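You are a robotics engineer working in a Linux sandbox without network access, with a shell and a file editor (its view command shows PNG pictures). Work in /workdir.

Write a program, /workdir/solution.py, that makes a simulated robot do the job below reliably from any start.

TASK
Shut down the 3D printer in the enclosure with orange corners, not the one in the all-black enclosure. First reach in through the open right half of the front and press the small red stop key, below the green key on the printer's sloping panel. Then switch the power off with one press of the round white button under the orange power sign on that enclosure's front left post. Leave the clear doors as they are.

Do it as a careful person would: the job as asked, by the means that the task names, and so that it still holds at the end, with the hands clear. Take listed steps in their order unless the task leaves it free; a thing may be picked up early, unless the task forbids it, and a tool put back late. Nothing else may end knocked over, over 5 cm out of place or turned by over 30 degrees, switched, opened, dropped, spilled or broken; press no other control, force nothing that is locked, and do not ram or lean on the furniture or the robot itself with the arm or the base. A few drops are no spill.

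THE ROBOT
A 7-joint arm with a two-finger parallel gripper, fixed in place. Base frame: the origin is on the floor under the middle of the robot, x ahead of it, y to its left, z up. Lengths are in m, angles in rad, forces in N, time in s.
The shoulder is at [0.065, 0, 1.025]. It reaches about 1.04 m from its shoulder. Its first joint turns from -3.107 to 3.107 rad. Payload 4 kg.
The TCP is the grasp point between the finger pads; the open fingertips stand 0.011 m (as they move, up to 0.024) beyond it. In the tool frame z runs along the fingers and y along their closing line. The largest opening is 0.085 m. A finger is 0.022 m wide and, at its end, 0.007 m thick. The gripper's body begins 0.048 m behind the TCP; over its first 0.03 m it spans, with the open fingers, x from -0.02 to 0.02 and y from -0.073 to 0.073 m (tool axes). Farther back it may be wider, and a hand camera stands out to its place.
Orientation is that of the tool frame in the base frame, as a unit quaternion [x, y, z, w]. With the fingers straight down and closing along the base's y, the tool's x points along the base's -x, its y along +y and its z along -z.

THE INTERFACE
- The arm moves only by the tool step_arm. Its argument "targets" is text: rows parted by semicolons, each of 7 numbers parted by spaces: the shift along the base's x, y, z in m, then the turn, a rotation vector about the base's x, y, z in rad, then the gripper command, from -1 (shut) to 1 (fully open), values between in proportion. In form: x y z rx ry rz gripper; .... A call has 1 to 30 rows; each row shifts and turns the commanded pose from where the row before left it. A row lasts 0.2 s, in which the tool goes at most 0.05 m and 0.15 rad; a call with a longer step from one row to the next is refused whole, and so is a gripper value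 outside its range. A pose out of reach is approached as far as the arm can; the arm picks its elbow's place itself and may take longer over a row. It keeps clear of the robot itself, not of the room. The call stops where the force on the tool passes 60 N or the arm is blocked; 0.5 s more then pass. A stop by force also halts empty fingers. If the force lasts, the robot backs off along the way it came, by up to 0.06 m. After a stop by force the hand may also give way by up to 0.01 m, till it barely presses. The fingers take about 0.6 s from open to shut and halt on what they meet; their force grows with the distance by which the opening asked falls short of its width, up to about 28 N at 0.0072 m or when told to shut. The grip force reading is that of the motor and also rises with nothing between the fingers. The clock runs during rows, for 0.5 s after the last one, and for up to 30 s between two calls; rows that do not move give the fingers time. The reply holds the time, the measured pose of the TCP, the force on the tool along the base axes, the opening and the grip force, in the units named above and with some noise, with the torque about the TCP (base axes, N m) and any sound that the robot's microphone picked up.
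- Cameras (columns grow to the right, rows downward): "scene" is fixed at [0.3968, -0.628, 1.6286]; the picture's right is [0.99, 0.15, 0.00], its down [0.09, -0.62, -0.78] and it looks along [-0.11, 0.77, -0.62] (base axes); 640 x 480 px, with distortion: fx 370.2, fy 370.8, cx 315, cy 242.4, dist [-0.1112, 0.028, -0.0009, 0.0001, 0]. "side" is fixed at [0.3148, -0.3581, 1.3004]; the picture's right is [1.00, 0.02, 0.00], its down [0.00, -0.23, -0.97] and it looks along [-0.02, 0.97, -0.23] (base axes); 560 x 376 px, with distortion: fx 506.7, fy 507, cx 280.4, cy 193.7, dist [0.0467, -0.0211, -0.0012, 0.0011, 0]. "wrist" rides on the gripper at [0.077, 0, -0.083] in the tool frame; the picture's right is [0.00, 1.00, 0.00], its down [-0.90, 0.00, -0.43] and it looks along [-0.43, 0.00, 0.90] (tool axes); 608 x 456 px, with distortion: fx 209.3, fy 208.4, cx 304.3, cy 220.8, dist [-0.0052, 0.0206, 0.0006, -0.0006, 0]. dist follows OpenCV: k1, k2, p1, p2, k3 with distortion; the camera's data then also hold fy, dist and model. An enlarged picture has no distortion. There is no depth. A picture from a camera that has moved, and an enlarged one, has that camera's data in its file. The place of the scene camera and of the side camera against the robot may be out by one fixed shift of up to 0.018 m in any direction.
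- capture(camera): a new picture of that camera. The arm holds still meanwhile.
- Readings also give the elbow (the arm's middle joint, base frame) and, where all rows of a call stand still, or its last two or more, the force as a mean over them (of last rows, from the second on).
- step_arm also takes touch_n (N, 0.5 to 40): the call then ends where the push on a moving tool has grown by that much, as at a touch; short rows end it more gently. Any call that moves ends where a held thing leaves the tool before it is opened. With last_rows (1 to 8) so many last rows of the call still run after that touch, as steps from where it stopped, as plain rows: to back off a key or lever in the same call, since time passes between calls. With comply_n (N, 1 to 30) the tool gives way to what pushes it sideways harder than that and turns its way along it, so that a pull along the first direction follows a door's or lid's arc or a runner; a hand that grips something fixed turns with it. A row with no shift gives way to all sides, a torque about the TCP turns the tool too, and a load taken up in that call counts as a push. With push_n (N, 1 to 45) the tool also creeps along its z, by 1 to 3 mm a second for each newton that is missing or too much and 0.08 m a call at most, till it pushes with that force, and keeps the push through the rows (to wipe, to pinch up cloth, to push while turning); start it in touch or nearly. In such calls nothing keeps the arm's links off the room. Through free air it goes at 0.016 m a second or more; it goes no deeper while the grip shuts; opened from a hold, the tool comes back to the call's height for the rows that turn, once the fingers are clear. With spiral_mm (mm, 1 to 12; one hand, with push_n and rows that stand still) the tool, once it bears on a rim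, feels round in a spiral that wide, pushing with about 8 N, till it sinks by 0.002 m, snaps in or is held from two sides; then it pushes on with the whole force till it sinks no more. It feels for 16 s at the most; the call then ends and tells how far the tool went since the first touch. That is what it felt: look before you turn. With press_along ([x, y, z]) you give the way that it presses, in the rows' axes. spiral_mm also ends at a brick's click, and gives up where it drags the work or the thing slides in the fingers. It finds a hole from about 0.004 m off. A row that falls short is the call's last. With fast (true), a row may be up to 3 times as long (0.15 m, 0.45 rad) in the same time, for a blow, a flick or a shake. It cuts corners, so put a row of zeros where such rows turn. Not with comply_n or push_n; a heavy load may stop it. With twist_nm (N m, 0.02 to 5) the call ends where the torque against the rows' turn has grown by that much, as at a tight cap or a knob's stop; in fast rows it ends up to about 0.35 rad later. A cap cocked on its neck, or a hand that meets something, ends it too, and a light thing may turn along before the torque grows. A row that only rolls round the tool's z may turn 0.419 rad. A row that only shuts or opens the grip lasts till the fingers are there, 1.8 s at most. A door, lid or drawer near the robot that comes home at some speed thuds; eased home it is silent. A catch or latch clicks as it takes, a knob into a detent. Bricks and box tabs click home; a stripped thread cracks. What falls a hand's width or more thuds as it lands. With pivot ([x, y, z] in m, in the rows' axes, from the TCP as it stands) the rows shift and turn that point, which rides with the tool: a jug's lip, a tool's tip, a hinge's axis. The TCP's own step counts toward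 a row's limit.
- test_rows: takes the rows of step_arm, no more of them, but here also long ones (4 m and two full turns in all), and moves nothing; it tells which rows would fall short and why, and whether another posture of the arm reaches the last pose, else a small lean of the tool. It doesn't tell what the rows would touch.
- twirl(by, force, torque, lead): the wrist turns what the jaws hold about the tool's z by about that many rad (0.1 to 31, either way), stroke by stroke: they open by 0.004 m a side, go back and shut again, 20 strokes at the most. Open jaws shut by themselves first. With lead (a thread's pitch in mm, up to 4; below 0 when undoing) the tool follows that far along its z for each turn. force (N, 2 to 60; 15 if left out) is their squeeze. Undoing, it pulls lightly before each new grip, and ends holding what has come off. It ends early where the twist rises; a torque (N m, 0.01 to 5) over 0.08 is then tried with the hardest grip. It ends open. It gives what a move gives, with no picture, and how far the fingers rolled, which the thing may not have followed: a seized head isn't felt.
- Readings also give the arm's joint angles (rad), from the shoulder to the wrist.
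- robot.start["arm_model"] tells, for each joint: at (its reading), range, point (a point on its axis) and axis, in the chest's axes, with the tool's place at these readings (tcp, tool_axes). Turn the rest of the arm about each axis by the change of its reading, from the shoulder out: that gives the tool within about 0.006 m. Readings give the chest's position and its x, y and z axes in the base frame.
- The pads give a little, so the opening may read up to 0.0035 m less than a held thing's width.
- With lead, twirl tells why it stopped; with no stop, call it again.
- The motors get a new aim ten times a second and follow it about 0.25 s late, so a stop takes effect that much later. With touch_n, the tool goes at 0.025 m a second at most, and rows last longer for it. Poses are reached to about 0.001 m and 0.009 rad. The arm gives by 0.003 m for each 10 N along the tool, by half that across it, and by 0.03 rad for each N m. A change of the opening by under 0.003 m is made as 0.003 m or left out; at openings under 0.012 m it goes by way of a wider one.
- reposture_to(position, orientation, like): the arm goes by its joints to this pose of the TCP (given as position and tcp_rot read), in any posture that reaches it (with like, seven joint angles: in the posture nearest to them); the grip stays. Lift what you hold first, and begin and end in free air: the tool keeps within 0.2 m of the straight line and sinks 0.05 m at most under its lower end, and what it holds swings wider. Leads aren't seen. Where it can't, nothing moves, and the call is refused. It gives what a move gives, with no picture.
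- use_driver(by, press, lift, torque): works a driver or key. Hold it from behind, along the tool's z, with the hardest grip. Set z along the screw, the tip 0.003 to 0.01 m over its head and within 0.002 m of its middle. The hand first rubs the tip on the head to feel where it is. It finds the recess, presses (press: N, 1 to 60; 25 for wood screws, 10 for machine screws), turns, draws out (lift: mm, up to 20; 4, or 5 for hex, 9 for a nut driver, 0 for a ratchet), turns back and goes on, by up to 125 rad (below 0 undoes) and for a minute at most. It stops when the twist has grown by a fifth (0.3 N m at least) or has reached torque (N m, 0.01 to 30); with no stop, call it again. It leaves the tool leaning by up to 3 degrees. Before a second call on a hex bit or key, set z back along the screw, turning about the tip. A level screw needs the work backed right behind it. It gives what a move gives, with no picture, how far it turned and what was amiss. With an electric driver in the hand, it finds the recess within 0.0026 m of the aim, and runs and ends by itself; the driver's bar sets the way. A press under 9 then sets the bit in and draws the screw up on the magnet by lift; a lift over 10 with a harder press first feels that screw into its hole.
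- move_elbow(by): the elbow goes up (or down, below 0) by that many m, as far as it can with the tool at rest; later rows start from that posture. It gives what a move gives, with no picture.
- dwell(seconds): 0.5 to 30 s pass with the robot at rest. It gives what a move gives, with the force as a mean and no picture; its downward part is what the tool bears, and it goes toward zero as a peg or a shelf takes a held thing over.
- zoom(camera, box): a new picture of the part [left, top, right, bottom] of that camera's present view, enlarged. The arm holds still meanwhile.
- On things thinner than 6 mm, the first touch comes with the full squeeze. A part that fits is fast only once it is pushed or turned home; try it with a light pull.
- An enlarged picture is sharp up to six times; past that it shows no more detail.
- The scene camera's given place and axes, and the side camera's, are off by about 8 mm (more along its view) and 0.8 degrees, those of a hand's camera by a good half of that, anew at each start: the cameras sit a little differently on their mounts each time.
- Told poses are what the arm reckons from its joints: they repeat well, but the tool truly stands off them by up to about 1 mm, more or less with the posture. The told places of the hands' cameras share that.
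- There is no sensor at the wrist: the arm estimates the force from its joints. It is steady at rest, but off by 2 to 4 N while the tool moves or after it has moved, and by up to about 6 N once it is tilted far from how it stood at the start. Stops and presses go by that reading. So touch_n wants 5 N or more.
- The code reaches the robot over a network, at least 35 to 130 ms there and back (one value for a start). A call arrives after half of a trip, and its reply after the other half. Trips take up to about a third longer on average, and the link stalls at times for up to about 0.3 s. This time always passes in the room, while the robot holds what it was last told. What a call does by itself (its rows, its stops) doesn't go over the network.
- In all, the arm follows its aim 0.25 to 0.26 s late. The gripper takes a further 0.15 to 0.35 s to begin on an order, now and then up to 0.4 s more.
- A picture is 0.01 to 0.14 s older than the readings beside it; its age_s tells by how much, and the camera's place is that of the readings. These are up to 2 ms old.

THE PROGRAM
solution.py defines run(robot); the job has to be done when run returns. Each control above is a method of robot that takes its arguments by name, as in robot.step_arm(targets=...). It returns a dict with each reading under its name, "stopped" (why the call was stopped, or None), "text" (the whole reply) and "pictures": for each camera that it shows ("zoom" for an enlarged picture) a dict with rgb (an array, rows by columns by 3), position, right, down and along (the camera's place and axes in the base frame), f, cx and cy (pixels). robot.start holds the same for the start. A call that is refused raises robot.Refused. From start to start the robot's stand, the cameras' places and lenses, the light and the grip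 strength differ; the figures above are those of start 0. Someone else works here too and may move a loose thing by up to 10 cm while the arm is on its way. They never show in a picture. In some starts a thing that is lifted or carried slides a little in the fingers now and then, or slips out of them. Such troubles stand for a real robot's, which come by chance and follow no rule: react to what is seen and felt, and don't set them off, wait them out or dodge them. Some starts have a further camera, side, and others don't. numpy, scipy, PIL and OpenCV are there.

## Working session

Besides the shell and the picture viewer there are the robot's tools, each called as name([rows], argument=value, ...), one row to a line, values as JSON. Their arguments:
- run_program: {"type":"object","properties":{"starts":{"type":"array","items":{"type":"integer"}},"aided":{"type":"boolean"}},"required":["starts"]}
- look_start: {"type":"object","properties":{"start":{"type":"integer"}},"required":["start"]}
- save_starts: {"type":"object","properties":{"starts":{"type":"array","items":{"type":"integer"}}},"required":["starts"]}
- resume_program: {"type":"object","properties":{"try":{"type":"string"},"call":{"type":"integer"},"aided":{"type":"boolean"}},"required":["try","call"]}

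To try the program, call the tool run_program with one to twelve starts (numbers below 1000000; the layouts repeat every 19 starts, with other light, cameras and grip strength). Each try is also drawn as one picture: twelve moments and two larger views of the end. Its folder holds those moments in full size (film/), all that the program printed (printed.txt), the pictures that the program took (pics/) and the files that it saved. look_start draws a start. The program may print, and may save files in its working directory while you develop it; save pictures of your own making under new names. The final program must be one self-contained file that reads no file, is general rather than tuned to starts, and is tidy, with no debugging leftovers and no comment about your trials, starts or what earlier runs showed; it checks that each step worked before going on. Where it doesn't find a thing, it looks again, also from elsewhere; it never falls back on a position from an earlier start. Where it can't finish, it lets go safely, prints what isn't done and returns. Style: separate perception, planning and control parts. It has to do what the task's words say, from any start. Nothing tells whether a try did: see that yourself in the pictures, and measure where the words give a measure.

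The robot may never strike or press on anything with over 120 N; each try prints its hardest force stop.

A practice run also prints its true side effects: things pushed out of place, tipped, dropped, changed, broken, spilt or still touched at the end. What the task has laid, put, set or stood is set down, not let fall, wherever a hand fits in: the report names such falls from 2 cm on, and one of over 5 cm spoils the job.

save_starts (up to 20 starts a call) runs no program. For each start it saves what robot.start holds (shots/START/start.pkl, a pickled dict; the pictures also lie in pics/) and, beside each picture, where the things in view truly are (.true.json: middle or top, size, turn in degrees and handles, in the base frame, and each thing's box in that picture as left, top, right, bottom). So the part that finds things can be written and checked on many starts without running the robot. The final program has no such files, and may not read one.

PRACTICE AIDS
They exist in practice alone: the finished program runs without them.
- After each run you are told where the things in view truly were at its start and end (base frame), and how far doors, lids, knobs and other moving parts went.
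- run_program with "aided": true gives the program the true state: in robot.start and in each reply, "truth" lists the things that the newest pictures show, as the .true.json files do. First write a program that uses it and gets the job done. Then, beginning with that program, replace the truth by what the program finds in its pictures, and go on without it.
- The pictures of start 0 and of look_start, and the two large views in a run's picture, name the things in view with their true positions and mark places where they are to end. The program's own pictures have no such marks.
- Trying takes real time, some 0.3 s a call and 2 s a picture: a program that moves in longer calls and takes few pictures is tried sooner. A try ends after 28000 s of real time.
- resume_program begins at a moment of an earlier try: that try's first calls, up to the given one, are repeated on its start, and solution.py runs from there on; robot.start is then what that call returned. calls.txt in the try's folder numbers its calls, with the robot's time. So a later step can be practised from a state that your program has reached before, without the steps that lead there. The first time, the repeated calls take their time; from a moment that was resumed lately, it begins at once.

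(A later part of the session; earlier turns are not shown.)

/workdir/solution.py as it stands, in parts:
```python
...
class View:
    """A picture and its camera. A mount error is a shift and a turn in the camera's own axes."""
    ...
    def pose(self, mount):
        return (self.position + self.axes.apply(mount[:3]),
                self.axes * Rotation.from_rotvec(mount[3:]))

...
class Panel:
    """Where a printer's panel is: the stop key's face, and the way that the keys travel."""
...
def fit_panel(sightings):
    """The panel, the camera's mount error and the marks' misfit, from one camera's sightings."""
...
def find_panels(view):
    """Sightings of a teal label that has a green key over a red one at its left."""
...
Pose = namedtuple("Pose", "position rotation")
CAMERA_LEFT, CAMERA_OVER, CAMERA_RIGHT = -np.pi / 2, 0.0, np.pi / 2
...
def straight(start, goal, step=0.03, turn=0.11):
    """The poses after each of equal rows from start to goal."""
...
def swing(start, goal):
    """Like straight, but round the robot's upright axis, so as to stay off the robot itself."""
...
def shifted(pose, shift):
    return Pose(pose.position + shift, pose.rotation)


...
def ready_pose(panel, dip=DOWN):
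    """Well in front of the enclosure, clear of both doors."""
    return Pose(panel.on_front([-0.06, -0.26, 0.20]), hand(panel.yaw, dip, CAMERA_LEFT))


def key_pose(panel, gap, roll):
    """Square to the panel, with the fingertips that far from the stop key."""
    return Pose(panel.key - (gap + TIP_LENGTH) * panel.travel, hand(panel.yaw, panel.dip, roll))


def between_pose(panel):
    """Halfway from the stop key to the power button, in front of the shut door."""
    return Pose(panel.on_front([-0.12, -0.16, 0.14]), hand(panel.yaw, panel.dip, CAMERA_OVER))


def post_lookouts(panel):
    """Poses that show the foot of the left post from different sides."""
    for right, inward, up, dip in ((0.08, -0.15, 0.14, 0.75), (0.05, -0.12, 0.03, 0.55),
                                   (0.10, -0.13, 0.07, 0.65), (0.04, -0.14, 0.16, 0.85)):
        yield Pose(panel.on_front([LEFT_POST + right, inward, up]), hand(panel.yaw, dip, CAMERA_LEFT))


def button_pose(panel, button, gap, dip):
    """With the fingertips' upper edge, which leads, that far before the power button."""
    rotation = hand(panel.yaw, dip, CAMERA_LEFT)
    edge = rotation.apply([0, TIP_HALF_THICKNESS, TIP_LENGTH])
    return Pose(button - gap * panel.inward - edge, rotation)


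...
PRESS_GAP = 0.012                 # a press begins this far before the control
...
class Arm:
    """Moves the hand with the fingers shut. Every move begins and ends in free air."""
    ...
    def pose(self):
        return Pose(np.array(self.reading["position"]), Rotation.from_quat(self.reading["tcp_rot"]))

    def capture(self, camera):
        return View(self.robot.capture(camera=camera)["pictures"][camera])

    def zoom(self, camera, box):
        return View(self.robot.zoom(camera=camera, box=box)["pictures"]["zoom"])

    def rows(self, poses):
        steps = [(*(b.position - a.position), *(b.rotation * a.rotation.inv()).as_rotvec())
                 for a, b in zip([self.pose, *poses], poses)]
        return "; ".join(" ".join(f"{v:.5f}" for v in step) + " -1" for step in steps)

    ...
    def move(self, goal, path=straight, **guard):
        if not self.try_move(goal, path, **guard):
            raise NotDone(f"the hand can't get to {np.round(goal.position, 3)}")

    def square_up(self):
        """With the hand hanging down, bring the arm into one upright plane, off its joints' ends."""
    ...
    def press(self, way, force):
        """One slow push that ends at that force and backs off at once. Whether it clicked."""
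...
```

run_program(starts=[0,5,10,18])

```text
start 0: the program ran to its end; ended at 1 s after 5 calls; force stops 0; side effects: none; picture: runs/005_start0/film.png
truly, at the start (base frame, m): orange enclosure printer stop key middle [0.572, 0.377, 0.958], slid to -0.0 (shut 0.0, open 0.002); orange enclosure power button middle [0.327, 0.578, 0.979], slid to -0.0 (shut 0.0, open 0.003); orange enclosure left door middle [0.428, 0.483, 1.146], turned to 0.0 degrees (shut 0.0, open 130.0)
truly, at the end (base frame, m): orange enclosure printer stop key middle [0.572, 0.377, 0.958], slid to -0.0 (shut 0.0, open 0.002); orange enclosure power button middle [0.327, 0.578, 0.979], slid to -0.0 (shut 0.0, open 0.003); orange enclosure left door middle [0.428, 0.483, 1.146], turned to 0.0 degrees (shut 0.0, open 130.0)
truly, parts that move: orange enclosure printer stop key slides from 0 (shut) to 2 (open) mm: -0 at the start, -0 to -0 on the way, -0 at the end; orange enclosure power button slides from 0 (shut) to 3 (open) mm: -0 at the start, -0 to -0 on the way, -0 at the end; orange enclosure left door turns from 0 (shut) to 130 (open) degrees: 0 at the start, 0 to 0 on the way, 0 at the end
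Stopped: the hand can't get to [0.338 0.223 1.188]. Not done: press the stop key, switch the power off.

start 5: the program ran to its end; ended at 68 s after 60 calls; force stops 0; side effects: none; picture: runs/005_start5/film.png
truly, at the start (base frame, m): orange enclosure printer stop key middle [0.501, 0.377, 0.958], slid to -0.0 (shut 0.0, open 0.002); orange enclosure power button middle [0.256, 0.578, 0.979], slid to -0.0 (shut 0.0, open 0.003); orange enclosure left door middle [0.357, 0.483, 1.146], turned to 0.0 degrees (shut 0.0, open 130.0); orange enclosure right door middle [0.568, 0.143, 1.146], turned to 121.0 degrees (shut 0.0, open 130.0); orange enclosure printer dial middle [0.419, 0.467, 0.969], turned to -50.0 degrees (shut -50.0, open 50.0); orange enclosure printer start key middle [0.512, 0.388, 0.974], slid to -0.0 (shut 0.0, open 0.002); orange enclosure light key middle [0.612, 0.327, 1.347], slid to -0.0 (shut 0.0, open 0.002); orange nozzle drawer middle [0.444, 0.522, 0.84], slid to 0.0 (shut 0.0, open 0.16); orange tool drawer middle [0.57, 0.396, 0.84], slid to 0.0 (shut 0.0, open 0.16); blue cable clamp middle [0.616, 0.569, 1.005], turned -37.0 degrees; orange enclosure print head middle [0.697, 0.516, 1.062], slid to 0.078 (shut -0.11, open 0.11); unfinished blue print middle [0.684, 0.497, 0.998], turned -40.0 degrees; filament feed tube middle [0.738, 0.471, 1.242]
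truly, at the end (base frame, m): orange enclosure printer stop key middle [0.501, 0.377, 0.958], slid to -0.0 (shut 0.0, open 0.002); orange enclosure power button middle [0.256, 0.578, 0.979], slid to -0.0 (shut 0.0, open 0.003); orange enclosure left door middle [0.357, 0.483, 1.146], turned to 0.0 degrees (shut 0.0, open 130.0); orange enclosure right door middle [0.568, 0.143, 1.146], turned to 121.0 degrees (shut 0.0, open 130.0); orange enclosure printer dial middle [0.419, 0.467, 0.969], turned to -50.0 degrees (shut -50.0, open 50.0); orange enclosure printer start key middle [0.512, 0.388, 0.974], slid to -0.0 (shut 0.0, open 0.002); orange enclosure light key middle [0.612, 0.327, 1.347], slid to -0.0 (shut 0.0, open 0.002)
truly, parts that move: orange enclosure printer stop key slides from 0 (shut) to 2 (open) mm: -0 at the start, -0 to -0 on the way, -0 at the end; orange enclosure power button slides from 0 (shut) to 3 (open) mm: -0 at the start, -0 to -0 on the way, -0 at the end; orange enclosure left door turns from 0 (shut) to 130 (open) degrees: 0 at the start, 0 to 0 on the way, 0 at the end; orange enclosure right door turns from 0 (shut) to 130 (open) degrees: 121 at the start, 121 to 121 on the way, 121 at the end; orange enclosure printer dial turns from -50 (shut) to 50 (open) degrees: -50 at the start, -50 to -50 on the way, -50 at the end; orange enclosure printer start key slides from 0 (shut) to 2 (open) mm: -0 at the start, -0 to -0 on the way, -0 at the end; orange enclosure light key slides from 0 (shut) to 2 (open) mm: -0 at the start, -0 to -0 on the way, -0 at the end; orange nozzle drawer slides from 0 (shut) to 160 (open) mm: 0 at the start, 0 to 0 on the way, 0 at the end
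DBG panel [0.4989 0.3734 0.9641] [44.59 42.96] [-0.   0.  -0.  -3.5  0.5 -1.2] 0.09 0.263231981981982 [0.859, -0.284, -0.009, 1.735, 0.023, 1.346, 1.489]
DBG panel [0.5017 0.3765 0.9629] [44.7  43.04] [ 2.7 -0.3  0.7 -2.3  0.7 -3.6] 0.08 0.24169481981981983 [0.948, -0.202, 0.3, 2.194, -0.147, 0.328, 1.838]
DBG panel [0.5012 0.3772 0.9584] [44.72 42.99] [-0.4 -0.7  0.5  1.8  0.8 -4.7] 0.11 0.1907376126126126 [0.557, -0.162, -0.014, 2.173, -0.447, 0.36, 0.567]
DBG panel [0.5016 0.3776 0.9579] [44.67 42.86] [-0.7 -0.4  0.4  3.4  1.2 -4. ] 0.13 0.21016328828828829 [0.209, -0.164, -0.307, 2.183, -0.663, 0.374, -0.794]
DBG panel [0.5027 0.3788 0.9565] [44.87 43.02] [-1.5 -2.4  1.4 -0.2  4.4 -5.5] 0.15 0.20030968468468469 [0.274, 0.054, -0.354, 2.183, -0.829, 0.138, -0.627]
DBG pre [0.4842, 0.3603, 0.9821] [0.147, 0.368, -0.637, 2.105, -0.92, -0.155, -0.478]
DBG key clock: 28.8
position: [0.4797, 0.3553, 0.9881]
tcp_rot: [0.846, -0.352, 0.153, -0.37]
ft_force: [-3.5, 2.7, 2.1]
moment: [-0.68, -0.34, -0.47]
opening: 0.0
grip_force: 31.0
joint angles: [0.141, 0.339, -0.63, 2.115, -0.923, -0.131, -0.482]
elbow: [0.196, 0.0131, 1.423]
joints allow a turn about the tool's z of: [3.142, -5.934]
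a touch in row 18; it went on from row 29
chest position: [0.0001, -0.0, 1.0248]
chest axes: [[1.0, 0.0, 0.0], [0.0, 1.0, 0.0], [0.0, 0.0, 1.0]]
heard: click, click
DBG text 0.19538288288288289
DBG pixel [298.83876061 119.18215907] [0.347, 0.047, -1.196, 2.007, 0.976, 0.695, 0.183]
DBG pixel [358.81347102 159.49362731] [0.929, 0.506, -0.908, 2.264, 1.897, 1.124, -0.829]
DBG button [0.2553 0.5784 0.9792]
DBG pre [0.2269, 0.55, 0.9855] [1.051, 0.642, -0.836, 2.089, 1.95, 1.213, -0.787]
DBG but clock: 54.0
position: [0.2251, 0.5466, 0.986]
tcp_rot: [0.331, 0.792, 0.474, 0.193]
ft_force: [-1.7, 1.5, 2.6]
moment: [-0.53, 0.01, -0.24]
opening: 0.0
grip_force: 31.4
joint angles: [1.054, 0.637, -0.836, 2.1, 1.948, 1.215, -0.796]
elbow: [0.188, 0.2099, 1.366]
joints allow a turn about the tool's z of: [2.618, -4.014]
a touch in row 24; it went on from row 29
chest position: [0.0001, -0.0, 1.0248]
chest axes: [[1.0, 0.0, 0.0], [0.0, 1.0, 0.0], [0.0, 0.0, 1.0]]
heard: click
DBG text 0.0
The stop key was pressed and the power is off.

start 10: the program ran to its end; ended at 69 s after 59 calls; force stops 0; side effects: none; picture: runs/005_start10/film.png
truly, at the start (base frame, m): orange enclosure printer stop key middle [0.572, 0.306, 0.958], slid to -0.0 (shut 0.0, open 0.002); orange enclosure power button middle [0.327, 0.507, 0.979], slid to -0.0 (shut 0.0, open 0.003); orange enclosure right door middle [0.639, 0.072, 1.146], turned to 121.0 degrees (shut 0.0, open 130.0); orange enclosure left door middle [0.427, 0.412, 1.146], turned to 0.0 degrees (shut 0.0, open 130.0); orange enclosure printer start key middle [0.583, 0.317, 0.974], slid to -0.0 (shut 0.0, open 0.002); orange enclosure printer dial middle [0.49, 0.397, 0.969], turned to -50.0 degrees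 (shut -50.0, open 50.0)
truly, at the end (base frame, m): orange enclosure printer stop key middle [0.572, 0.306, 0.958], slid to -0.0 (shut 0.0, open 0.002); orange enclosure power button middle [0.327, 0.507, 0.979], slid to -0.0 (shut 0.0, open 0.003); orange enclosure left door middle [0.427, 0.412, 1.146], turned to 0.0 degrees (shut 0.0, open 130.0); orange enclosure right door middle [0.639, 0.072, 1.146], turned to 121.0 degrees (shut 0.0, open 130.0); orange enclosure printer dial middle [0.49, 0.397, 0.969], turned to -50.0 degrees (shut -50.0, open 50.0); orange enclosure printer start key middle [0.583, 0.317, 0.974], slid to -0.0 (shut 0.0, open 0.002)
truly, parts that move: orange enclosure printer stop key slides from 0 (shut) to 2 (open) mm: -0 at the start, -0 to -0 on the way, -0 at the end; orange enclosure power button slides from 0 (shut) to 3 (open) mm: -0 at the start, -0 to -0 on the way, -0 at the end; orange enclosure right door turns from 0 (shut) to 130 (open) degrees: 121 at the start, 121 to 121 on the way, 121 at the end; orange enclosure left door turns from 0 (shut) to 130 (open) degrees: 0 at the start, 0 to 0 on the way, 0 at the end; orange enclosure printer start key slides from 0 (shut) to 2 (open) mm: -0 at the start, -0 to -0 on the way, -0 at the end; orange enclosure printer dial turns from -50 (shut) to 50 (open) degrees: -50 at the start, -50 to -50 on the way, -50 at the end; 0.4 mm nozzle case lid turns from 0 (shut) to 150 (open) degrees: -0 at the start, -0 to -0 on the way, -0 at the end; 0.25 mm nozzle case lid turns from 0 (shut) to 150 (open) degrees: -0 at the start, -0 to -0 on the way, -0 at the end
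DBG panel [0.5713 0.3086 0.9597] [44.73 43.28] [ 0.  -0.  -0.  -4.4  1.  -1.3] 0.08 0.27153716216216217 [0.492, -0.195, 0.024, 1.669, -0.105, 1.337, 1.89]
DBG panel [0.5721 0.3067 0.9627] [44.72 43.45] [-0.4  1.1 -2.3 -8.2  2.2  1.1] 0.07 0.24634009009009009 [0.719, -0.082, 0.483, 2.107, -0.785, 0.517, 2.71]
DBG panel [0.5716 0.3068 0.9583] [44.9  43.26] [-4.1  0.8 -2.1 -4.8  3.6 -0.4] 0.12 0.20960022522522523 [0.565, -0.075, 0.354, 2.084, -0.791, 0.553, 1.14]
DBG panel [0.5718 0.307  0.958 ] [44.81 43.2 ] [-4.2  1.2 -2.1 -3.4  3.7  0.3] 0.13 0.2179054054054054 [0.449, -0.066, 0.253, 2.105, -0.859, 0.55, -0.347]
DBG panel [0.5717 0.3068 0.9582] [44.84 43.13] [-3.7  1.2 -2.8 -4.   2.1 -0.4] 0.14 0.21776463963963963 [0.48, 0.112, 0.216, 2.1, -1.141, 0.424, -0.11]
DBG pre [0.5531, 0.2883, 0.9835] [0.506, 0.335, 0.173, 2.044, -1.609, 0.353, 0.311]
DBG key clock: 30.2
position: [0.5497, 0.2845, 0.9885]
tcp_rot: [0.847, -0.353, 0.154, -0.366]
ft_force: [0.6, 0.1, 0.0]
moment: [0.0, -0.03, 0.39]
opening: 0.0
grip_force: 34.4
joint angles: [0.499, 0.318, 0.171, 2.051, -1.576, 0.354, 0.283]
elbow: [0.179, 0.0591, 1.4238]
joints allow a turn about the tool's z of: [3.316, -2.618]
a touch in row 21; it went on from row 29
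chest position: [0.0, -0.0001, 1.0248]
chest axes: [[1.0, 0.0, 0.0], [0.0, 1.0, 0.0], [0.0, 0.0, 1.0]]
heard: click, click
DBG text 0.20382882882882883
DBG pixel [301.87798006 115.12050282] [0.515, -0.169, -0.555, 2.138, 0.377, 0.384, 0.96]
DBG pixel [359.44703566 157.41252073] [0.731, 0.316, -0.73, 2.452, 2.185, 0.852, -0.991]
DBG button [0.3264 0.5081 0.9799]
DBG pre [0.2979, 0.4792, 0.9855] [0.873, 0.482, -0.709, 2.295, 2.138, 1.0, -0.929]
DBG but clock: 55.4
position: [0.296, 0.4755, 0.9856]
tcp_rot: [0.33, 0.795, 0.47, 0.196]
ft_force: [1.1, 1.5, 1.2]
moment: [-0.22, 0.12, 0.13]
opening: 0.0
grip_force: 33.6
joint angles: [0.866, 0.475, -0.716, 2.306, 2.136, 0.997, -0.93]
elbow: [0.187, 0.139, 1.4011]
joints allow a turn about the tool's z of: [2.793, -4.363]
a touch in row 24; it went on from row 29
chest position: [0.0, -0.0001, 1.0248]
chest axes: [[1.0, 0.0, 0.0], [0.0, 1.0, 0.0], [0.0, 0.0, 1.0]]
heard: click
DBG text 0.0
The stop key was pressed and the power is off.

start 18: the program ran to its end; ended at 68 s after 62 calls; force stops 0; side effects: none; picture: runs/005_start18/film.png
truly, at the start (base frame, m): orange enclosure printer stop key middle [0.537, 0.342, 0.958], slid to -0.0 (shut 0.0, open 0.002); orange enclosure power button middle [0.292, 0.542, 0.979], slid to -0.0 (shut 0.0, open 0.003); orange enclosure right door middle [0.604, 0.107, 1.146], turned to 121.0 degrees (shut 0.0, open 130.0); orange enclosure light key middle [0.648, 0.292, 1.347], slid to -0.0 (shut 0.0, open 0.002); orange enclosure left door middle [0.392, 0.448, 1.146], turned to 0.0 degrees (shut 0.0, open 130.0); black enclosure left door middle [0.816, -0.048, 1.23], turned to 99.0 degrees (shut 0.0, open 130.0)
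truly, at the end (base frame, m): orange enclosure printer stop key middle [0.537, 0.342, 0.958], slid to -0.0 (shut 0.0, open 0.002); orange enclosure power button middle [0.292, 0.542, 0.979], slid to -0.0 (shut 0.0, open 0.003); orange enclosure left door middle [0.392, 0.448, 1.146], turned to 0.0 degrees (shut 0.0, open 130.0); orange enclosure right door middle [0.604, 0.107, 1.146], turned to 121.0 degrees (shut 0.0, open 130.0); orange enclosure printer dial middle [0.454, 0.432, 0.969], turned to -50.0 degrees (shut -50.0, open 50.0); orange enclosure printer start key middle [0.547, 0.352, 0.974], slid to -0.0 (shut 0.0, open 0.002); orange enclosure light key middle [0.648, 0.292, 1.347], slid to -0.0 (shut 0.0, open 0.002)
truly, parts that move: orange enclosure printer stop key slides from 0 (shut) to 2 (open) mm: -0 at the start, -0 to -0 on the way, -0 at the end; orange enclosure power button slides from 0 (shut) to 3 (open) mm: -0 at the start, -0 to -0 on the way, -0 at the end; orange enclosure right door turns from 0 (shut) to 130 (open) degrees: 121 at the start, 121 to 121 on the way, 121 at the end; orange enclosure light key slides from 0 (shut) to 2 (open) mm: -0 at the start, -0 to -0 on the way, -0 at the end; orange enclosure left door turns from 0 (shut) to 130 (open) degrees: 0 at the start, 0 to 0 on the way, 0 at the end; black enclosure left door turns from 0 (shut) to 130 (open) degrees: 99 at the start, 99 to 99 on the way, 99 at the end; orange enclosure printer dial turns from -50 (shut) to 50 (open) degrees: -50 at the start, -50 to -50 on the way, -50 at the end; orange enclosure printer start key slides from 0 (shut) to 2 (open) mm: -0 at the start, -0 to -0 on the way, -0 at the end
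DBG panel [0.5327 0.3422 0.9638] [44.98 43.37] [-0.  -0.  -0.  -2.   0.7 -0.5] 0.07 0.29307432432432434 [0.965, -0.3, 0.204, 1.763, 0.049, 1.325, 1.599]
DBG panel [0.534  0.3415 0.9634] [44.69 43.7 ] [-0.2  0.2 -0.4 -2.7  0.1  2.7] 0.1 0.26379504504504503 [1.168, -0.195, 0.67, 2.154, -0.307, 0.38, 2.142]
DBG panel [0.5362 0.3407 0.9587] [44.76 43.47] [-3.5  1.9  1.1  0.9  1.7  1.9] 0.11 0.21171171171171171 [0.766, -0.147, 0.342, 2.136, -0.538, 0.433, 0.773]
DBG panel [0.5358 0.3403 0.9595] [44.69 43.49] [-2.7  1.8 -0.1 -0.4 -0.8  1.6] 0.17 0.23184121621621623 [0.487, -0.12, 0.105, 2.142, -0.674, 0.443, -0.651]
DBG panel [0.5366 0.3411 0.9584] [44.59 43.33] [-3.6  2.3  0.9  3.   2.   3.9] 0.16 0.22550675675675674 [0.538, 0.059, 0.105, 2.149, -1.04, 0.298, -0.307]
DBG pre [0.5175, 0.3223, 0.9836] [0.557, 0.302, 0.066, 2.096, -1.817, 0.227, 0.433]
DBG key clock: 30.6
position: [0.5144, 0.3197, 0.988]
tcp_rot: [0.846, -0.356, 0.154, -0.366]
ft_force: [0.7, -1.3, 0.2]
moment: [0.21, 0.0, 0.1]
opening: 0.0
grip_force: 22.7
joint angles: [0.545, 0.286, 0.052, 2.101, -1.772, 0.22, 0.389]
elbow: [0.1651, 0.0569, 1.428]
joints allow a turn about the tool's z of: [4.712, -2.793]
a touch in row 22; it went on from row 29
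chest position: [-0.0001, -0.0001, 1.0251]
chest axes: [[1.0, 0.0, 0.0], [0.0, 1.0, 0.0], [0.0, 0.0, 1.0]]
heard: click
DBG text 0.2195945945945946
DBG pixel [299.97137523 114.15743622] [0.592, -0.091, -0.714, 2.075, 0.717, 0.517, 0.506]
DBG pixel [361.03284914 154.80793696] [0.819, 0.412, -0.857, 2.365, 1.991, 1.004, -0.883]
DBG button [0.2913 0.5422 0.9804]
DBG pre [0.2622, 0.5137, 0.9857] [0.951, 0.567, -0.803, 2.199, 2.018, 1.126, -0.845]
DBG but clock: 54.5
position: [0.2613, 0.5101, 0.9858]
tcp_rot: [0.33, 0.795, 0.471, 0.196]
ft_force: [-1.2, -0.5, 1.8]
moment: [0.09, 0.0, -0.07]
opening: 0.0
grip_force: 22.8
joint angles: [0.946, 0.559, -0.806, 2.211, 2.016, 1.121, -0.848]
elbow: [0.1941, 0.1741, 1.384]
joints allow a turn about the tool's z of: [2.618, -4.014]
a touch in row 25; it went on from row 29
chest position: [-0.0001, -0.0001, 1.0251]
chest axes: [[1.0, 0.0, 0.0], [0.0, 1.0, 0.0], [0.0, 0.0, 1.0]]
heard: click
DBG text 0.0
The stop key was pressed and the power is off.
```

```bash
cd /workdir; cp solution.py dev/main.py; cat > dev/exp1.py <<'EOF'

def run(robot):
    T = {t['name']: t for t in robot.start['truth']}
    P = Panel(np.array(T['orange enclosure printer stop key']['handles'][0]), np.pi/4)
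    arm = Arm(robot)
    def now(r): return [t['now'] for n in ('stop key', 'start key') for t in r['truth'] if n in t['name']]
    g = ready_pose(P)
    for name, poses in (('swing', swing(arm.pose, g)), ('straight', straight(arm.pose, g)), ('noroll', swing(arm.pose, Pose(g.position, arm.pose.rotation))), ('level', swing(arm.pose, Pose(np.array([*g.position[:2], arm.pose.position[2]]), g.rotation)))):
        print(name, robot.test_rows(targets=arm.rows(poses))['text'])
    arm.move(Pose(np.array([*g.position[:2], arm.pose.position[2]]), g.rotation))
    arm.square_up()
    arm.move(key_pose(P, 0.17, CAMERA_OVER)); arm.capture('wrist')
    arm.move(key_pose(P, 0.17, CAMERA_RIGHT))
    for off in (-0.002, -0.002, -0.002, 0, 0):
        arm.move(shifted(key_pose(P, PRESS_GAP, CAMERA_RIGHT), off*P.uphill))
        o = (arm.pose.position - P.key) @ P.uphill
        arm.press(P.travel, 12)
        print('last_rows', round(o*1000, 1), arm.reading.get('heard'), now(arm.reading))
    for off in (0, 0, 0, 0.002, 0.004, 0.006, 0.008):
        home = shifted(key_pose(P, PRESS_GAP, CAMERA_RIGHT), off*P.uphill)
        arm.move(home)
        o = (arm.pose.position - P.key) @ P.uphill
        s = arm.pose
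        r = arm.reading = robot.step_arm(targets=arm.rows([shifted(s, d*P.travel) for d in np.linspace(0, .0256, 29)[1:]]), touch_n=12)
        print('held', round(o*1000, 1), r.get('heard'), now(r), round(-np.dot(r['ft_force'], P.travel), 1), r['stopped'], end=' | ')
        r = arm.reading = robot.step_arm(targets=arm.rows(straight(arm.pose, home)))
        print(r.get('heard'), now(r))
EOF
cat dev/main.py dev/exp1.py > solution.py
```

```text
(no output)
```

run_program(starts=[0], aided=true)

```text
start 0: the program ran to its end; ended at 98 s after 55 calls; force stops 0; side effects: none; picture: runs/006_start0/film.png
truly, at the start (base frame, m): orange enclosure printer stop key middle [0.572, 0.377, 0.958], slid to -0.0 (shut 0.0, open 0.002); orange enclosure power button middle [0.327, 0.578, 0.979], slid to -0.0 (shut 0.0, open 0.003); orange enclosure left door middle [0.428, 0.483, 1.146], turned to 0.0 degrees (shut 0.0, open 130.0)
truly, at the end (base frame, m): orange enclosure printer stop key middle [0.572, 0.377, 0.958], slid to -0.0 (shut 0.0, open 0.002); orange enclosure power button middle [0.327, 0.578, 0.979], slid to -0.0 (shut 0.0, open 0.003); orange enclosure printer start key middle [0.583, 0.388, 0.974], slid to -0.0 (shut 0.0, open 0.002); orange enclosure printer dial middle [0.49, 0.467, 0.969], turned to -50.0 degrees (shut -50.0, open 50.0); orange tool drawer middle [0.641, 0.396, 0.84], slid to 0.0 (shut 0.0, open 0.16); orange nozzle drawer middle [0.515, 0.522, 0.84], slid to 0.0 (shut 0.0, open 0.16); blue filament offcut middle [0.781, 0.338, 0.931], turned -61.0 degrees; orange enclosure left door middle [0.428, 0.483, 1.146], turned to 0.0 degrees (shut 0.0, open 130.0); unfinished blue print middle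 [0.755, 0.496, 0.998], turned -40.0 degrees; blue cable clamp middle [0.687, 0.569, 1.005], turned -37.0 degrees; orange enclosure print head middle [0.768, 0.516, 1.062], slid to 0.078 (shut -0.11, open 0.11); orange enclosure right door middle [0.639, 0.142, 1.146], turned to 121.0 degrees (shut 0.0, open 130.0); textured steel sheet middle [0.745, 0.602, 0.995], turned -45.0 degrees; orange enclosure print bed middle [0.75, 0.607, 0.989], slid to -0.0 (shut -0.15, open 0.05); orange enclosure printer gantry middle [0.669, 0.663, 1.04], slid to -0.0 (shut -0.006, open 0.19); blue cable clamp middle [0.823, 0.594, 1.005], turned -39.0 degrees
truly, parts that move: orange enclosure printer stop key slides from 0 (shut) to 2 (open) mm: -0 at the start, -0 to 1.6 on the way, -0 at the end; orange enclosure power button slides from 0 (shut) to 3 (open) mm: -0 at the start, -0 to -0 on the way, -0 at the end; orange enclosure left door turns from 0 (shut) to 130 (open) degrees: 0 at the start, 0 to 0 on the way, 0 at the end; orange enclosure right door turns from 0 (shut) to 130 (open) degrees: 121 at the start, 121 to 121 on the way, 121 at the end; orange enclosure printer dial turns from -50 (shut) to 50 (open) degrees: -50 at the start, -50 to -50 on the way, -50 at the end; orange enclosure printer start key slides from 0 (shut) to 2 (open) mm: -0 at the start, -0 to -0 on the way, -0 at the end; orange tool drawer slides from 0 (shut) to 160 (open) mm: 0 at the start, 0 to 0 on the way, 0 at the end; orange nozzle drawer slides from 0 (shut) to 160 (open) mm: 0 at the start, 0 to 0 on the way, 0 at the end
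swing every row is in reach
straight every row is in reach
noroll every row is in reach
level every row is in reach
last_rows -2.6 click [-0.0, -0.0]
last_rows -1.2 click [-0.0, -0.0]
last_rows -2.0 click [-0.0, -0.0]
last_rows 0.6 click [-0.0, -0.0]
last_rows -0.3 click [-0.0, -0.0]
held -0.3 click [0.0014, -0.0] 7.5 stopped in row 21: the force on the tool changed by as much as was asked; the commanded pose now lies on the row's line, as far along as the tool got | None [-0.0, -0.0]
held 0.2 click [0.0015, -0.0] 6.9 stopped in row 22: the force on the tool changed by as much as was asked; the commanded pose now lies on the row's line, as far along as the tool got | None [-0.0, -0.0]
held 0.3 click [0.0014, -0.0] 6.7 stopped in row 22: the force on the tool changed by as much as was asked; the commanded pose now lies on the row's line, as far along as the tool got | None [-0.0, -0.0]
held 1.8 click [0.0016, -0.0] 5.8 stopped in row 22: the force on the tool changed by as much as was asked; the commanded pose now lies on the row's line, as far along as the tool got | None [-0.0, -0.0]
held 4.9 click [0.0016, -0.0] 7.1 stopped in row 21: the force on the tool changed by as much as was asked; the commanded pose now lies on the row's line, as far along as the tool got | None [-0.0, -0.0]
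held 5.8 click [0.0016, -0.0] 7.8 stopped in row 22: the force on the tool changed by as much as was asked; the commanded pose now lies on the row's line, as far along as the tool got | None [-0.0, -0.0]
held 8.9 click [0.0016, -0.0] 4.6 stopped in row 23: the force on the tool changed by as much as was asked; the commanded pose now lies on the row's line, as far along as the tool got | None [-0.0, -0.0]
```

```bash
cd /workdir; cat > dev/exp2.py <<'EOF'

def run(robot):
    T = {t['name']: t for t in robot.start['truth']}
    P = Panel(np.array(T['orange enclosure printer stop key']['handles'][0]), np.pi/4)
    B = np.array(T['orange enclosure power button']['handles'][0])
    arm = Arm(robot)
    def now(r): return [t['now'] for n in ('stop key', 'start key', 'power button') for t in r['truth'] if n in t['name']]
    arm.move(ready_pose(P), swing)
    arm.square_up()
    arm.move(key_pose(P, 0.17, CAMERA_OVER)); arm.capture('wrist')
    arm.move(key_pose(P, 0.17, CAMERA_RIGHT))
    def trial(home, way):
        out = []
        for i in range(6):
            arm.move(shifted(home, 0.0004*i*way + 0.001*P.uphill))
            arm.press(way, 12)
            out.append(arm.reading.get('heard'))
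        print('last_rows', out); out = []
        for i in range(6):
            arm.move(shifted(home, 0.0004*i*way + 0.001*P.uphill)); s = arm.pose
            r = arm.reading = robot.step_arm(targets=arm.rows([shifted(s, d*way) for d in np.linspace(0, .0256, 29)[1:]]), touch_n=12)
            r2 = arm.reading = robot.step_arm(targets=arm.rows(straight(arm.pose, home)))
            out.append((r.get('heard'), now(r), r2.get('heard')))
        print('held', out)
        for i in range(5):
            arm.move(shifted(home, (0.004+0.0004*i)*way + 0.001*P.uphill)); f0 = np.array(arm.reading['ft_force']); out = []
            for k in range(14):
                r = arm.reading = robot.step_arm(targets=';'.join([' '.join('%.5f' % a for a in [*(way*0.001), 0, 0, 0, -1])]*2))
                f = -(np.array(r['ft_force']) - f0) @ way
                out.append('%.1f/%.1f%s' % (f, 1000*max(now(r)), '*'*str(r.get('heard')).count('click')))
                if f > 10: break
            r = arm.reading = robot.step_arm(targets=';'.join([' '.join('%.5f' % a for a in [*(-way*0.01), 0, 0, 0, -1])]*2))
            print('steps', ' '.join(out), r.get('heard'))
    trial(key_pose(P, PRESS_GAP, CAMERA_RIGHT), P.travel)
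    arm.move(key_pose(P, 0.17, CAMERA_RIGHT)); arm.move(between_pose(P))
    L = list(post_lookouts(P)); arm.move(L[0]); arm.move(L[1])
    arm.move(button_pose(P, B, 0.045, 0.5))
    trial(button_pose(P, B, PRESS_GAP, 0.5), P.inward)
EOF
cat dev/main.py dev/exp2.py > solution.py; cat runs/005_start0/calls.txt; python3 - <<'EOF'
import sys; sys.path.insert(0,'dev')
import main as S, json, cv2, numpy as np, glob
for f in sorted(glob.glob('runs/005_start0/pics/*zoom.json')):
    p=json.load(open(f)); p['rgb']=cv2.imread(f[:-4]+'png')[...,::-1].copy()
    print(f,[(S.fit_panel([s])[0].key,np.degrees(S.fit_panel([s])[0].yaw)) for s in S.find_panels(S.View(p))])
EOF
```

```text
1 0.1 s capture
2 0.2 s zoom
3 0.3 s zoom
4 0.4 s zoom
5 0.6 s test_rows
runs/005_start0/pics/002_zoom.json []
runs/005_start0/pics/003_zoom.json []
runs/005_start0/pics/004_zoom.json [(array([0.56636331, 0.3613153 , 0.98788629]), np.float64(44.21856115319291))]
```

run_program(starts=[5,10], aided=true)

```text
start 5: the program ran to its end; ended at 303 s after 211 calls; force stops 0; side effects: none; picture: runs/007_start5/film.png
truly, at the start (base frame, m): orange enclosure printer stop key middle [0.501, 0.377, 0.958], slid to -0.0 (shut 0.0, open 0.002); orange enclosure power button middle [0.256, 0.578, 0.979], slid to -0.0 (shut 0.0, open 0.003); orange enclosure left door middle [0.357, 0.483, 1.146], turned to 0.0 degrees (shut 0.0, open 130.0); orange enclosure right door middle [0.568, 0.143, 1.146], turned to 121.0 degrees (shut 0.0, open 130.0); orange enclosure printer dial middle [0.419, 0.467, 0.969], turned to -50.0 degrees (shut -50.0, open 50.0); orange enclosure printer start key middle [0.512, 0.388, 0.974], slid to -0.0 (shut 0.0, open 0.002); orange enclosure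 light key middle [0.612, 0.327, 1.347], slid to -0.0 (shut 0.0, open 0.002); orange nozzle drawer middle [0.444, 0.522, 0.84], slid to 0.0 (shut 0.0, open 0.16); orange tool drawer middle [0.57, 0.396, 0.84], slid to 0.0 (shut 0.0, open 0.16); blue cable clamp middle [0.616, 0.569, 1.005], turned -37.0 degrees; orange enclosure print head middle [0.697, 0.516, 1.062], slid to 0.078 (shut -0.11, open 0.11); unfinished blue print middle [0.684, 0.497, 0.998], turned -40.0 degrees; filament feed tube middle [0.738, 0.471, 1.242]
truly, at the end (base frame, m): orange enclosure printer stop key middle [0.501, 0.377, 0.958], slid to -0.0 (shut 0.0, open 0.002); orange enclosure power button middle [0.256, 0.578, 0.979], slid to -0.0 (shut 0.0, open 0.003); orange enclosure printer dial middle [0.419, 0.467, 0.969], turned to -50.0 degrees (shut -50.0, open 50.0); orange enclosure left door middle [0.357, 0.483, 1.146], turned to 0.0 degrees (shut 0.0, open 130.0); orange nozzle drawer middle [0.444, 0.522, 0.84], slid to 0.0 (shut 0.0, open 0.16); orange enclosure printer start key middle [0.512, 0.388, 0.974], slid to -0.0 (shut 0.0, open 0.002); blue cable clamp middle [0.616, 0.569, 1.005], turned -37.0 degrees; orange enclosure printer gantry middle [0.598, 0.663, 1.04], slid to -0.0 (shut -0.006, open 0.19); orange tool drawer middle [0.57, 0.396, 0.84], slid to 0.0 (shut 0.0, open 0.16)
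truly, parts that move: orange enclosure printer stop key slides from 0 (shut) to 2 (open) mm: -0 at the start, -0 to 2 on the way, -0 at the end; orange enclosure power button slides from 0 (shut) to 3 (open) mm: -0 at the start, -0 to 3 on the way, -0 at the end; orange enclosure left door turns from 0 (shut) to 130 (open) degrees: 0 at the start, 0 to 0 on the way, 0 at the end; orange enclosure right door turns from 0 (shut) to 130 (open) degrees: 121 at the start, 121 to 121 on the way, 121 at the end; orange enclosure printer dial turns from -50 (shut) to 50 (open) degrees: -50 at the start, -50 to -50 on the way, -50 at the end; orange enclosure printer start key slides from 0 (shut) to 2 (open) mm: -0 at the start, -0 to -0 on the way, -0 at the end; orange enclosure light key slides from 0 (shut) to 2 (open) mm: -0 at the start, -0 to -0 on the way, -0 at the end; orange nozzle drawer slides from 0 (shut) to 160 (open) mm: 0 at the start, 0 to 0 on the way, 0 at the end
last_rows ['click, click', 'click, click', 'click, click', 'click, click', 'click, click', 'click, click']
held [('click, click', [0.0012, -0.0, -0.0], None), ('click, click', [0.0012, -0.0, -0.0], None), ('click, click', [0.0012, -0.0, -0.0], None), ('click, click', [0.0012, -0.0, -0.0], None), ('click, click', [0.0012, -0.0, -0.0], None), ('click, click', [0.0012, -0.0, -0.0], None)]
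steps 1.9/-0.0 3.1/-0.0 1.3/-0.0 1.4/-0.0 4.0/0.8 6.3/2.0* 8.5/2.0 14.1/2.0 None
steps 0.3/-0.0 0.2/-0.0 0.4/-0.0 1.0/-0.0 3.4/1.4* 6.4/2.0 9.5/2.0 15.5/2.0 None
steps 0.4/-0.0 0.3/-0.0 -0.5/-0.0 1.8/0.0 4.2/1.5* 6.1/2.0 9.5/2.0 15.3/2.0 None
steps 1.2/-0.0 0.1/-0.0 0.8/-0.0 2.1/0.2 4.4/1.5* 8.4/2.0 12.7/2.0 None
steps 0.1/-0.0 0.0/-0.0 0.5/-0.0 3.2/0.3 5.6/1.9* 10.6/2.0 None
last_rows ['click', 'click', 'click', 'click', 'click', 'click']
held [('click', [-0.0, -0.0, 0.0028], None), ('click', [-0.0, -0.0, 0.0027], None), ('click', [-0.0, -0.0, 0.0025], None), ('click', [-0.0, -0.0, 0.0028], None), ('click', [-0.0, -0.0, 0.0027], None), ('click, click', [-0.0, -0.0, 0.0026], None)]
steps 0.5/-0.0 0.9/-0.0 0.5/-0.0 1.1/-0.0 2.1/0.3 2.6/1.9* 4.9/3.0 8.6/3.0 11.9/3.0 None
steps -0.1/-0.0 0.7/-0.0 1.4/-0.0 0.5/-0.0 2.8/0.7 3.9/2.3* 5.5/3.0 8.8/3.0 11.7/3.0 None
steps -0.4/-0.0 -0.1/-0.0 0.6/-0.0 0.8/-0.0 2.6/0.5 4.7/2.3** 7.3/3.0 8.2/3.0 12.7/3.0 None
steps -1.0/-0.0 -1.1/-0.0 -1.8/-0.0 -0.6/-0.0 1.3/1.2 2.7/2.6* 4.9/3.0 10.1/3.0 None
steps -1.5/-0.0 -0.4/-0.0 -0.4/-0.0 0.3/-0.0 2.2/1.6 4.3/3.0* 7.9/3.0 10.3/3.0 None

start 10: the program ran to its end; ended at 291 s after 213 calls; force stops 0; side effects: none; picture: runs/007_start10/film.png
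truly, at the start (base frame, m): orange enclosure printer stop key middle [0.572, 0.306, 0.958], slid to -0.0 (shut 0.0, open 0.002); orange enclosure power button middle [0.327, 0.507, 0.979], slid to -0.0 (shut 0.0, open 0.003); orange enclosure right door middle [0.639, 0.072, 1.146], turned to 121.0 degrees (shut 0.0, open 130.0); orange enclosure left door middle [0.427, 0.412, 1.146], turned to 0.0 degrees (shut 0.0, open 130.0); orange enclosure printer start key middle [0.583, 0.317, 0.974], slid to -0.0 (shut 0.0, open 0.002); orange enclosure printer dial middle [0.49, 0.397, 0.969], turned to -50.0 degrees (shut -50.0, open 50.0)
truly, at the end (base frame, m): orange enclosure printer stop key middle [0.572, 0.306, 0.958], slid to -0.0 (shut 0.0, open 0.002); orange enclosure power button middle [0.327, 0.507, 0.979], slid to -0.0 (shut 0.0, open 0.003); orange enclosure printer dial middle [0.49, 0.397, 0.969], turned to -50.0 degrees (shut -50.0, open 50.0); orange enclosure left door middle [0.427, 0.412, 1.146], turned to 0.0 degrees (shut 0.0, open 130.0); orange nozzle drawer middle [0.515, 0.451, 0.84], slid to 0.0 (shut 0.0, open 0.16); orange enclosure printer start key middle [0.583, 0.317, 0.974], slid to -0.0 (shut 0.0, open 0.002); blue cable clamp middle [0.686, 0.499, 1.005], turned -37.0 degrees; orange enclosure printer gantry middle [0.669, 0.593, 1.04], slid to -0.0 (shut -0.006, open 0.19); orange tool drawer middle [0.641, 0.325, 0.84], slid to 0.0 (shut 0.0, open 0.16)
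truly, parts that move: orange enclosure printer stop key slides from 0 (shut) to 2 (open) mm: -0 at the start, -0 to 2 on the way, -0 at the end; orange enclosure power button slides from 0 (shut) to 3 (open) mm: -0 at the start, -0 to 3 on the way, -0 at the end; orange enclosure right door turns from 0 (shut) to 130 (open) degrees: 121 at the start, 121 to 121 on the way, 121 at the end; orange enclosure left door turns from 0 (shut) to 130 (open) degrees: 0 at the start, 0 to 0 on the way, 0 at the end; orange enclosure printer start key slides from 0 (shut) to 2 (open) mm: -0 at the start, -0 to -0 on the way, -0 at the end; orange enclosure printer dial turns from -50 (shut) to 50 (open) degrees: -50 at the start, -50 to -50 on the way, -50 at the end; orange tool drawer slides from 0 (shut) to 160 (open) mm: 0 at the start, 0 to 0 on the way, 0 at the end; orange nozzle drawer slides from 0 (shut) to 160 (open) mm: 0 at the start, 0 to 0 on the way, 0 at the end
last_rows ['click', 'click, click', 'click, click', 'click, click', 'click, click', 'click, click']
held [('click, click', [0.0012, -0.0, -0.0], None), ('click, click', [0.0012, -0.0, -0.0], None), ('click, click', [0.0013, -0.0, -0.0], None), ('click, click', [0.0013, -0.0, -0.0], None), ('click', [0.0014, -0.0, -0.0], None), ('click, click', [0.0013, -0.0, -0.0], None)]
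steps 0.5/-0.0 0.3/-0.0 0.3/-0.0 -0.3/-0.0 2.8/0.9 4.6/1.9* 9.5/2.0 13.4/2.0 None
steps -0.0/-0.0 1.6/-0.0 0.2/-0.0 0.6/-0.0 2.8/1.2 5.6/2.0* 10.4/2.0 None
steps 0.1/-0.0 0.7/-0.0 0.4/-0.0 2.0/0.0 5.5/1.4* 7.8/2.0 12.2/2.0 None
steps 0.3/-0.0 -0.6/-0.0 -0.2/-0.0 2.4/0.4 3.5/1.5* 11.0/2.0 None
steps -0.7/-0.0 -0.4/-0.0 -0.7/-0.0 1.5/0.4 4.0/1.6* 7.4/2.0 12.5/2.0 None
last_rows ['click', 'click', 'click', 'click', 'click', 'click']
held [('click', [-0.0, -0.0, 0.003], None), ('click', [-0.0, -0.0, 0.003], None), ('click', [-0.0, -0.0, 0.003], None), ('click', [-0.0, -0.0, 0.003], None), ('click', [-0.0, -0.0, 0.003], None), ('click', [-0.0, -0.0, 0.003], None)]
steps 0.0/-0.0 1.5/-0.0 0.4/-0.0 1.6/-0.0 1.6/0.2 3.3/1.9* 4.6/3.0 9.1/3.0 12.1/3.0 None
steps -0.1/-0.0 0.2/-0.0 0.8/-0.0 0.1/-0.0 0.8/0.1 1.4/1.9* 3.9/3.0 6.6/3.0 9.5/3.0 14.0/3.0 None
steps -0.4/-0.0 -0.2/-0.0 0.1/-0.0 -0.1/-0.0 0.6/0.9 2.3/2.5* 5.2/3.0 8.8/3.0 12.1/3.0 None
steps 0.3/-0.0 1.1/-0.0 0.2/-0.0 1.3/0.1 1.9/1.4 2.5/2.8* 6.6/3.0 9.8/3.0 14.5/3.0 None
steps 0.3/-0.0 0.4/-0.0 1.1/-0.0 1.8/0.2 1.8/1.4 3.0/3.0* 6.4/3.0 9.5/3.0 14.2/3.0 None
```

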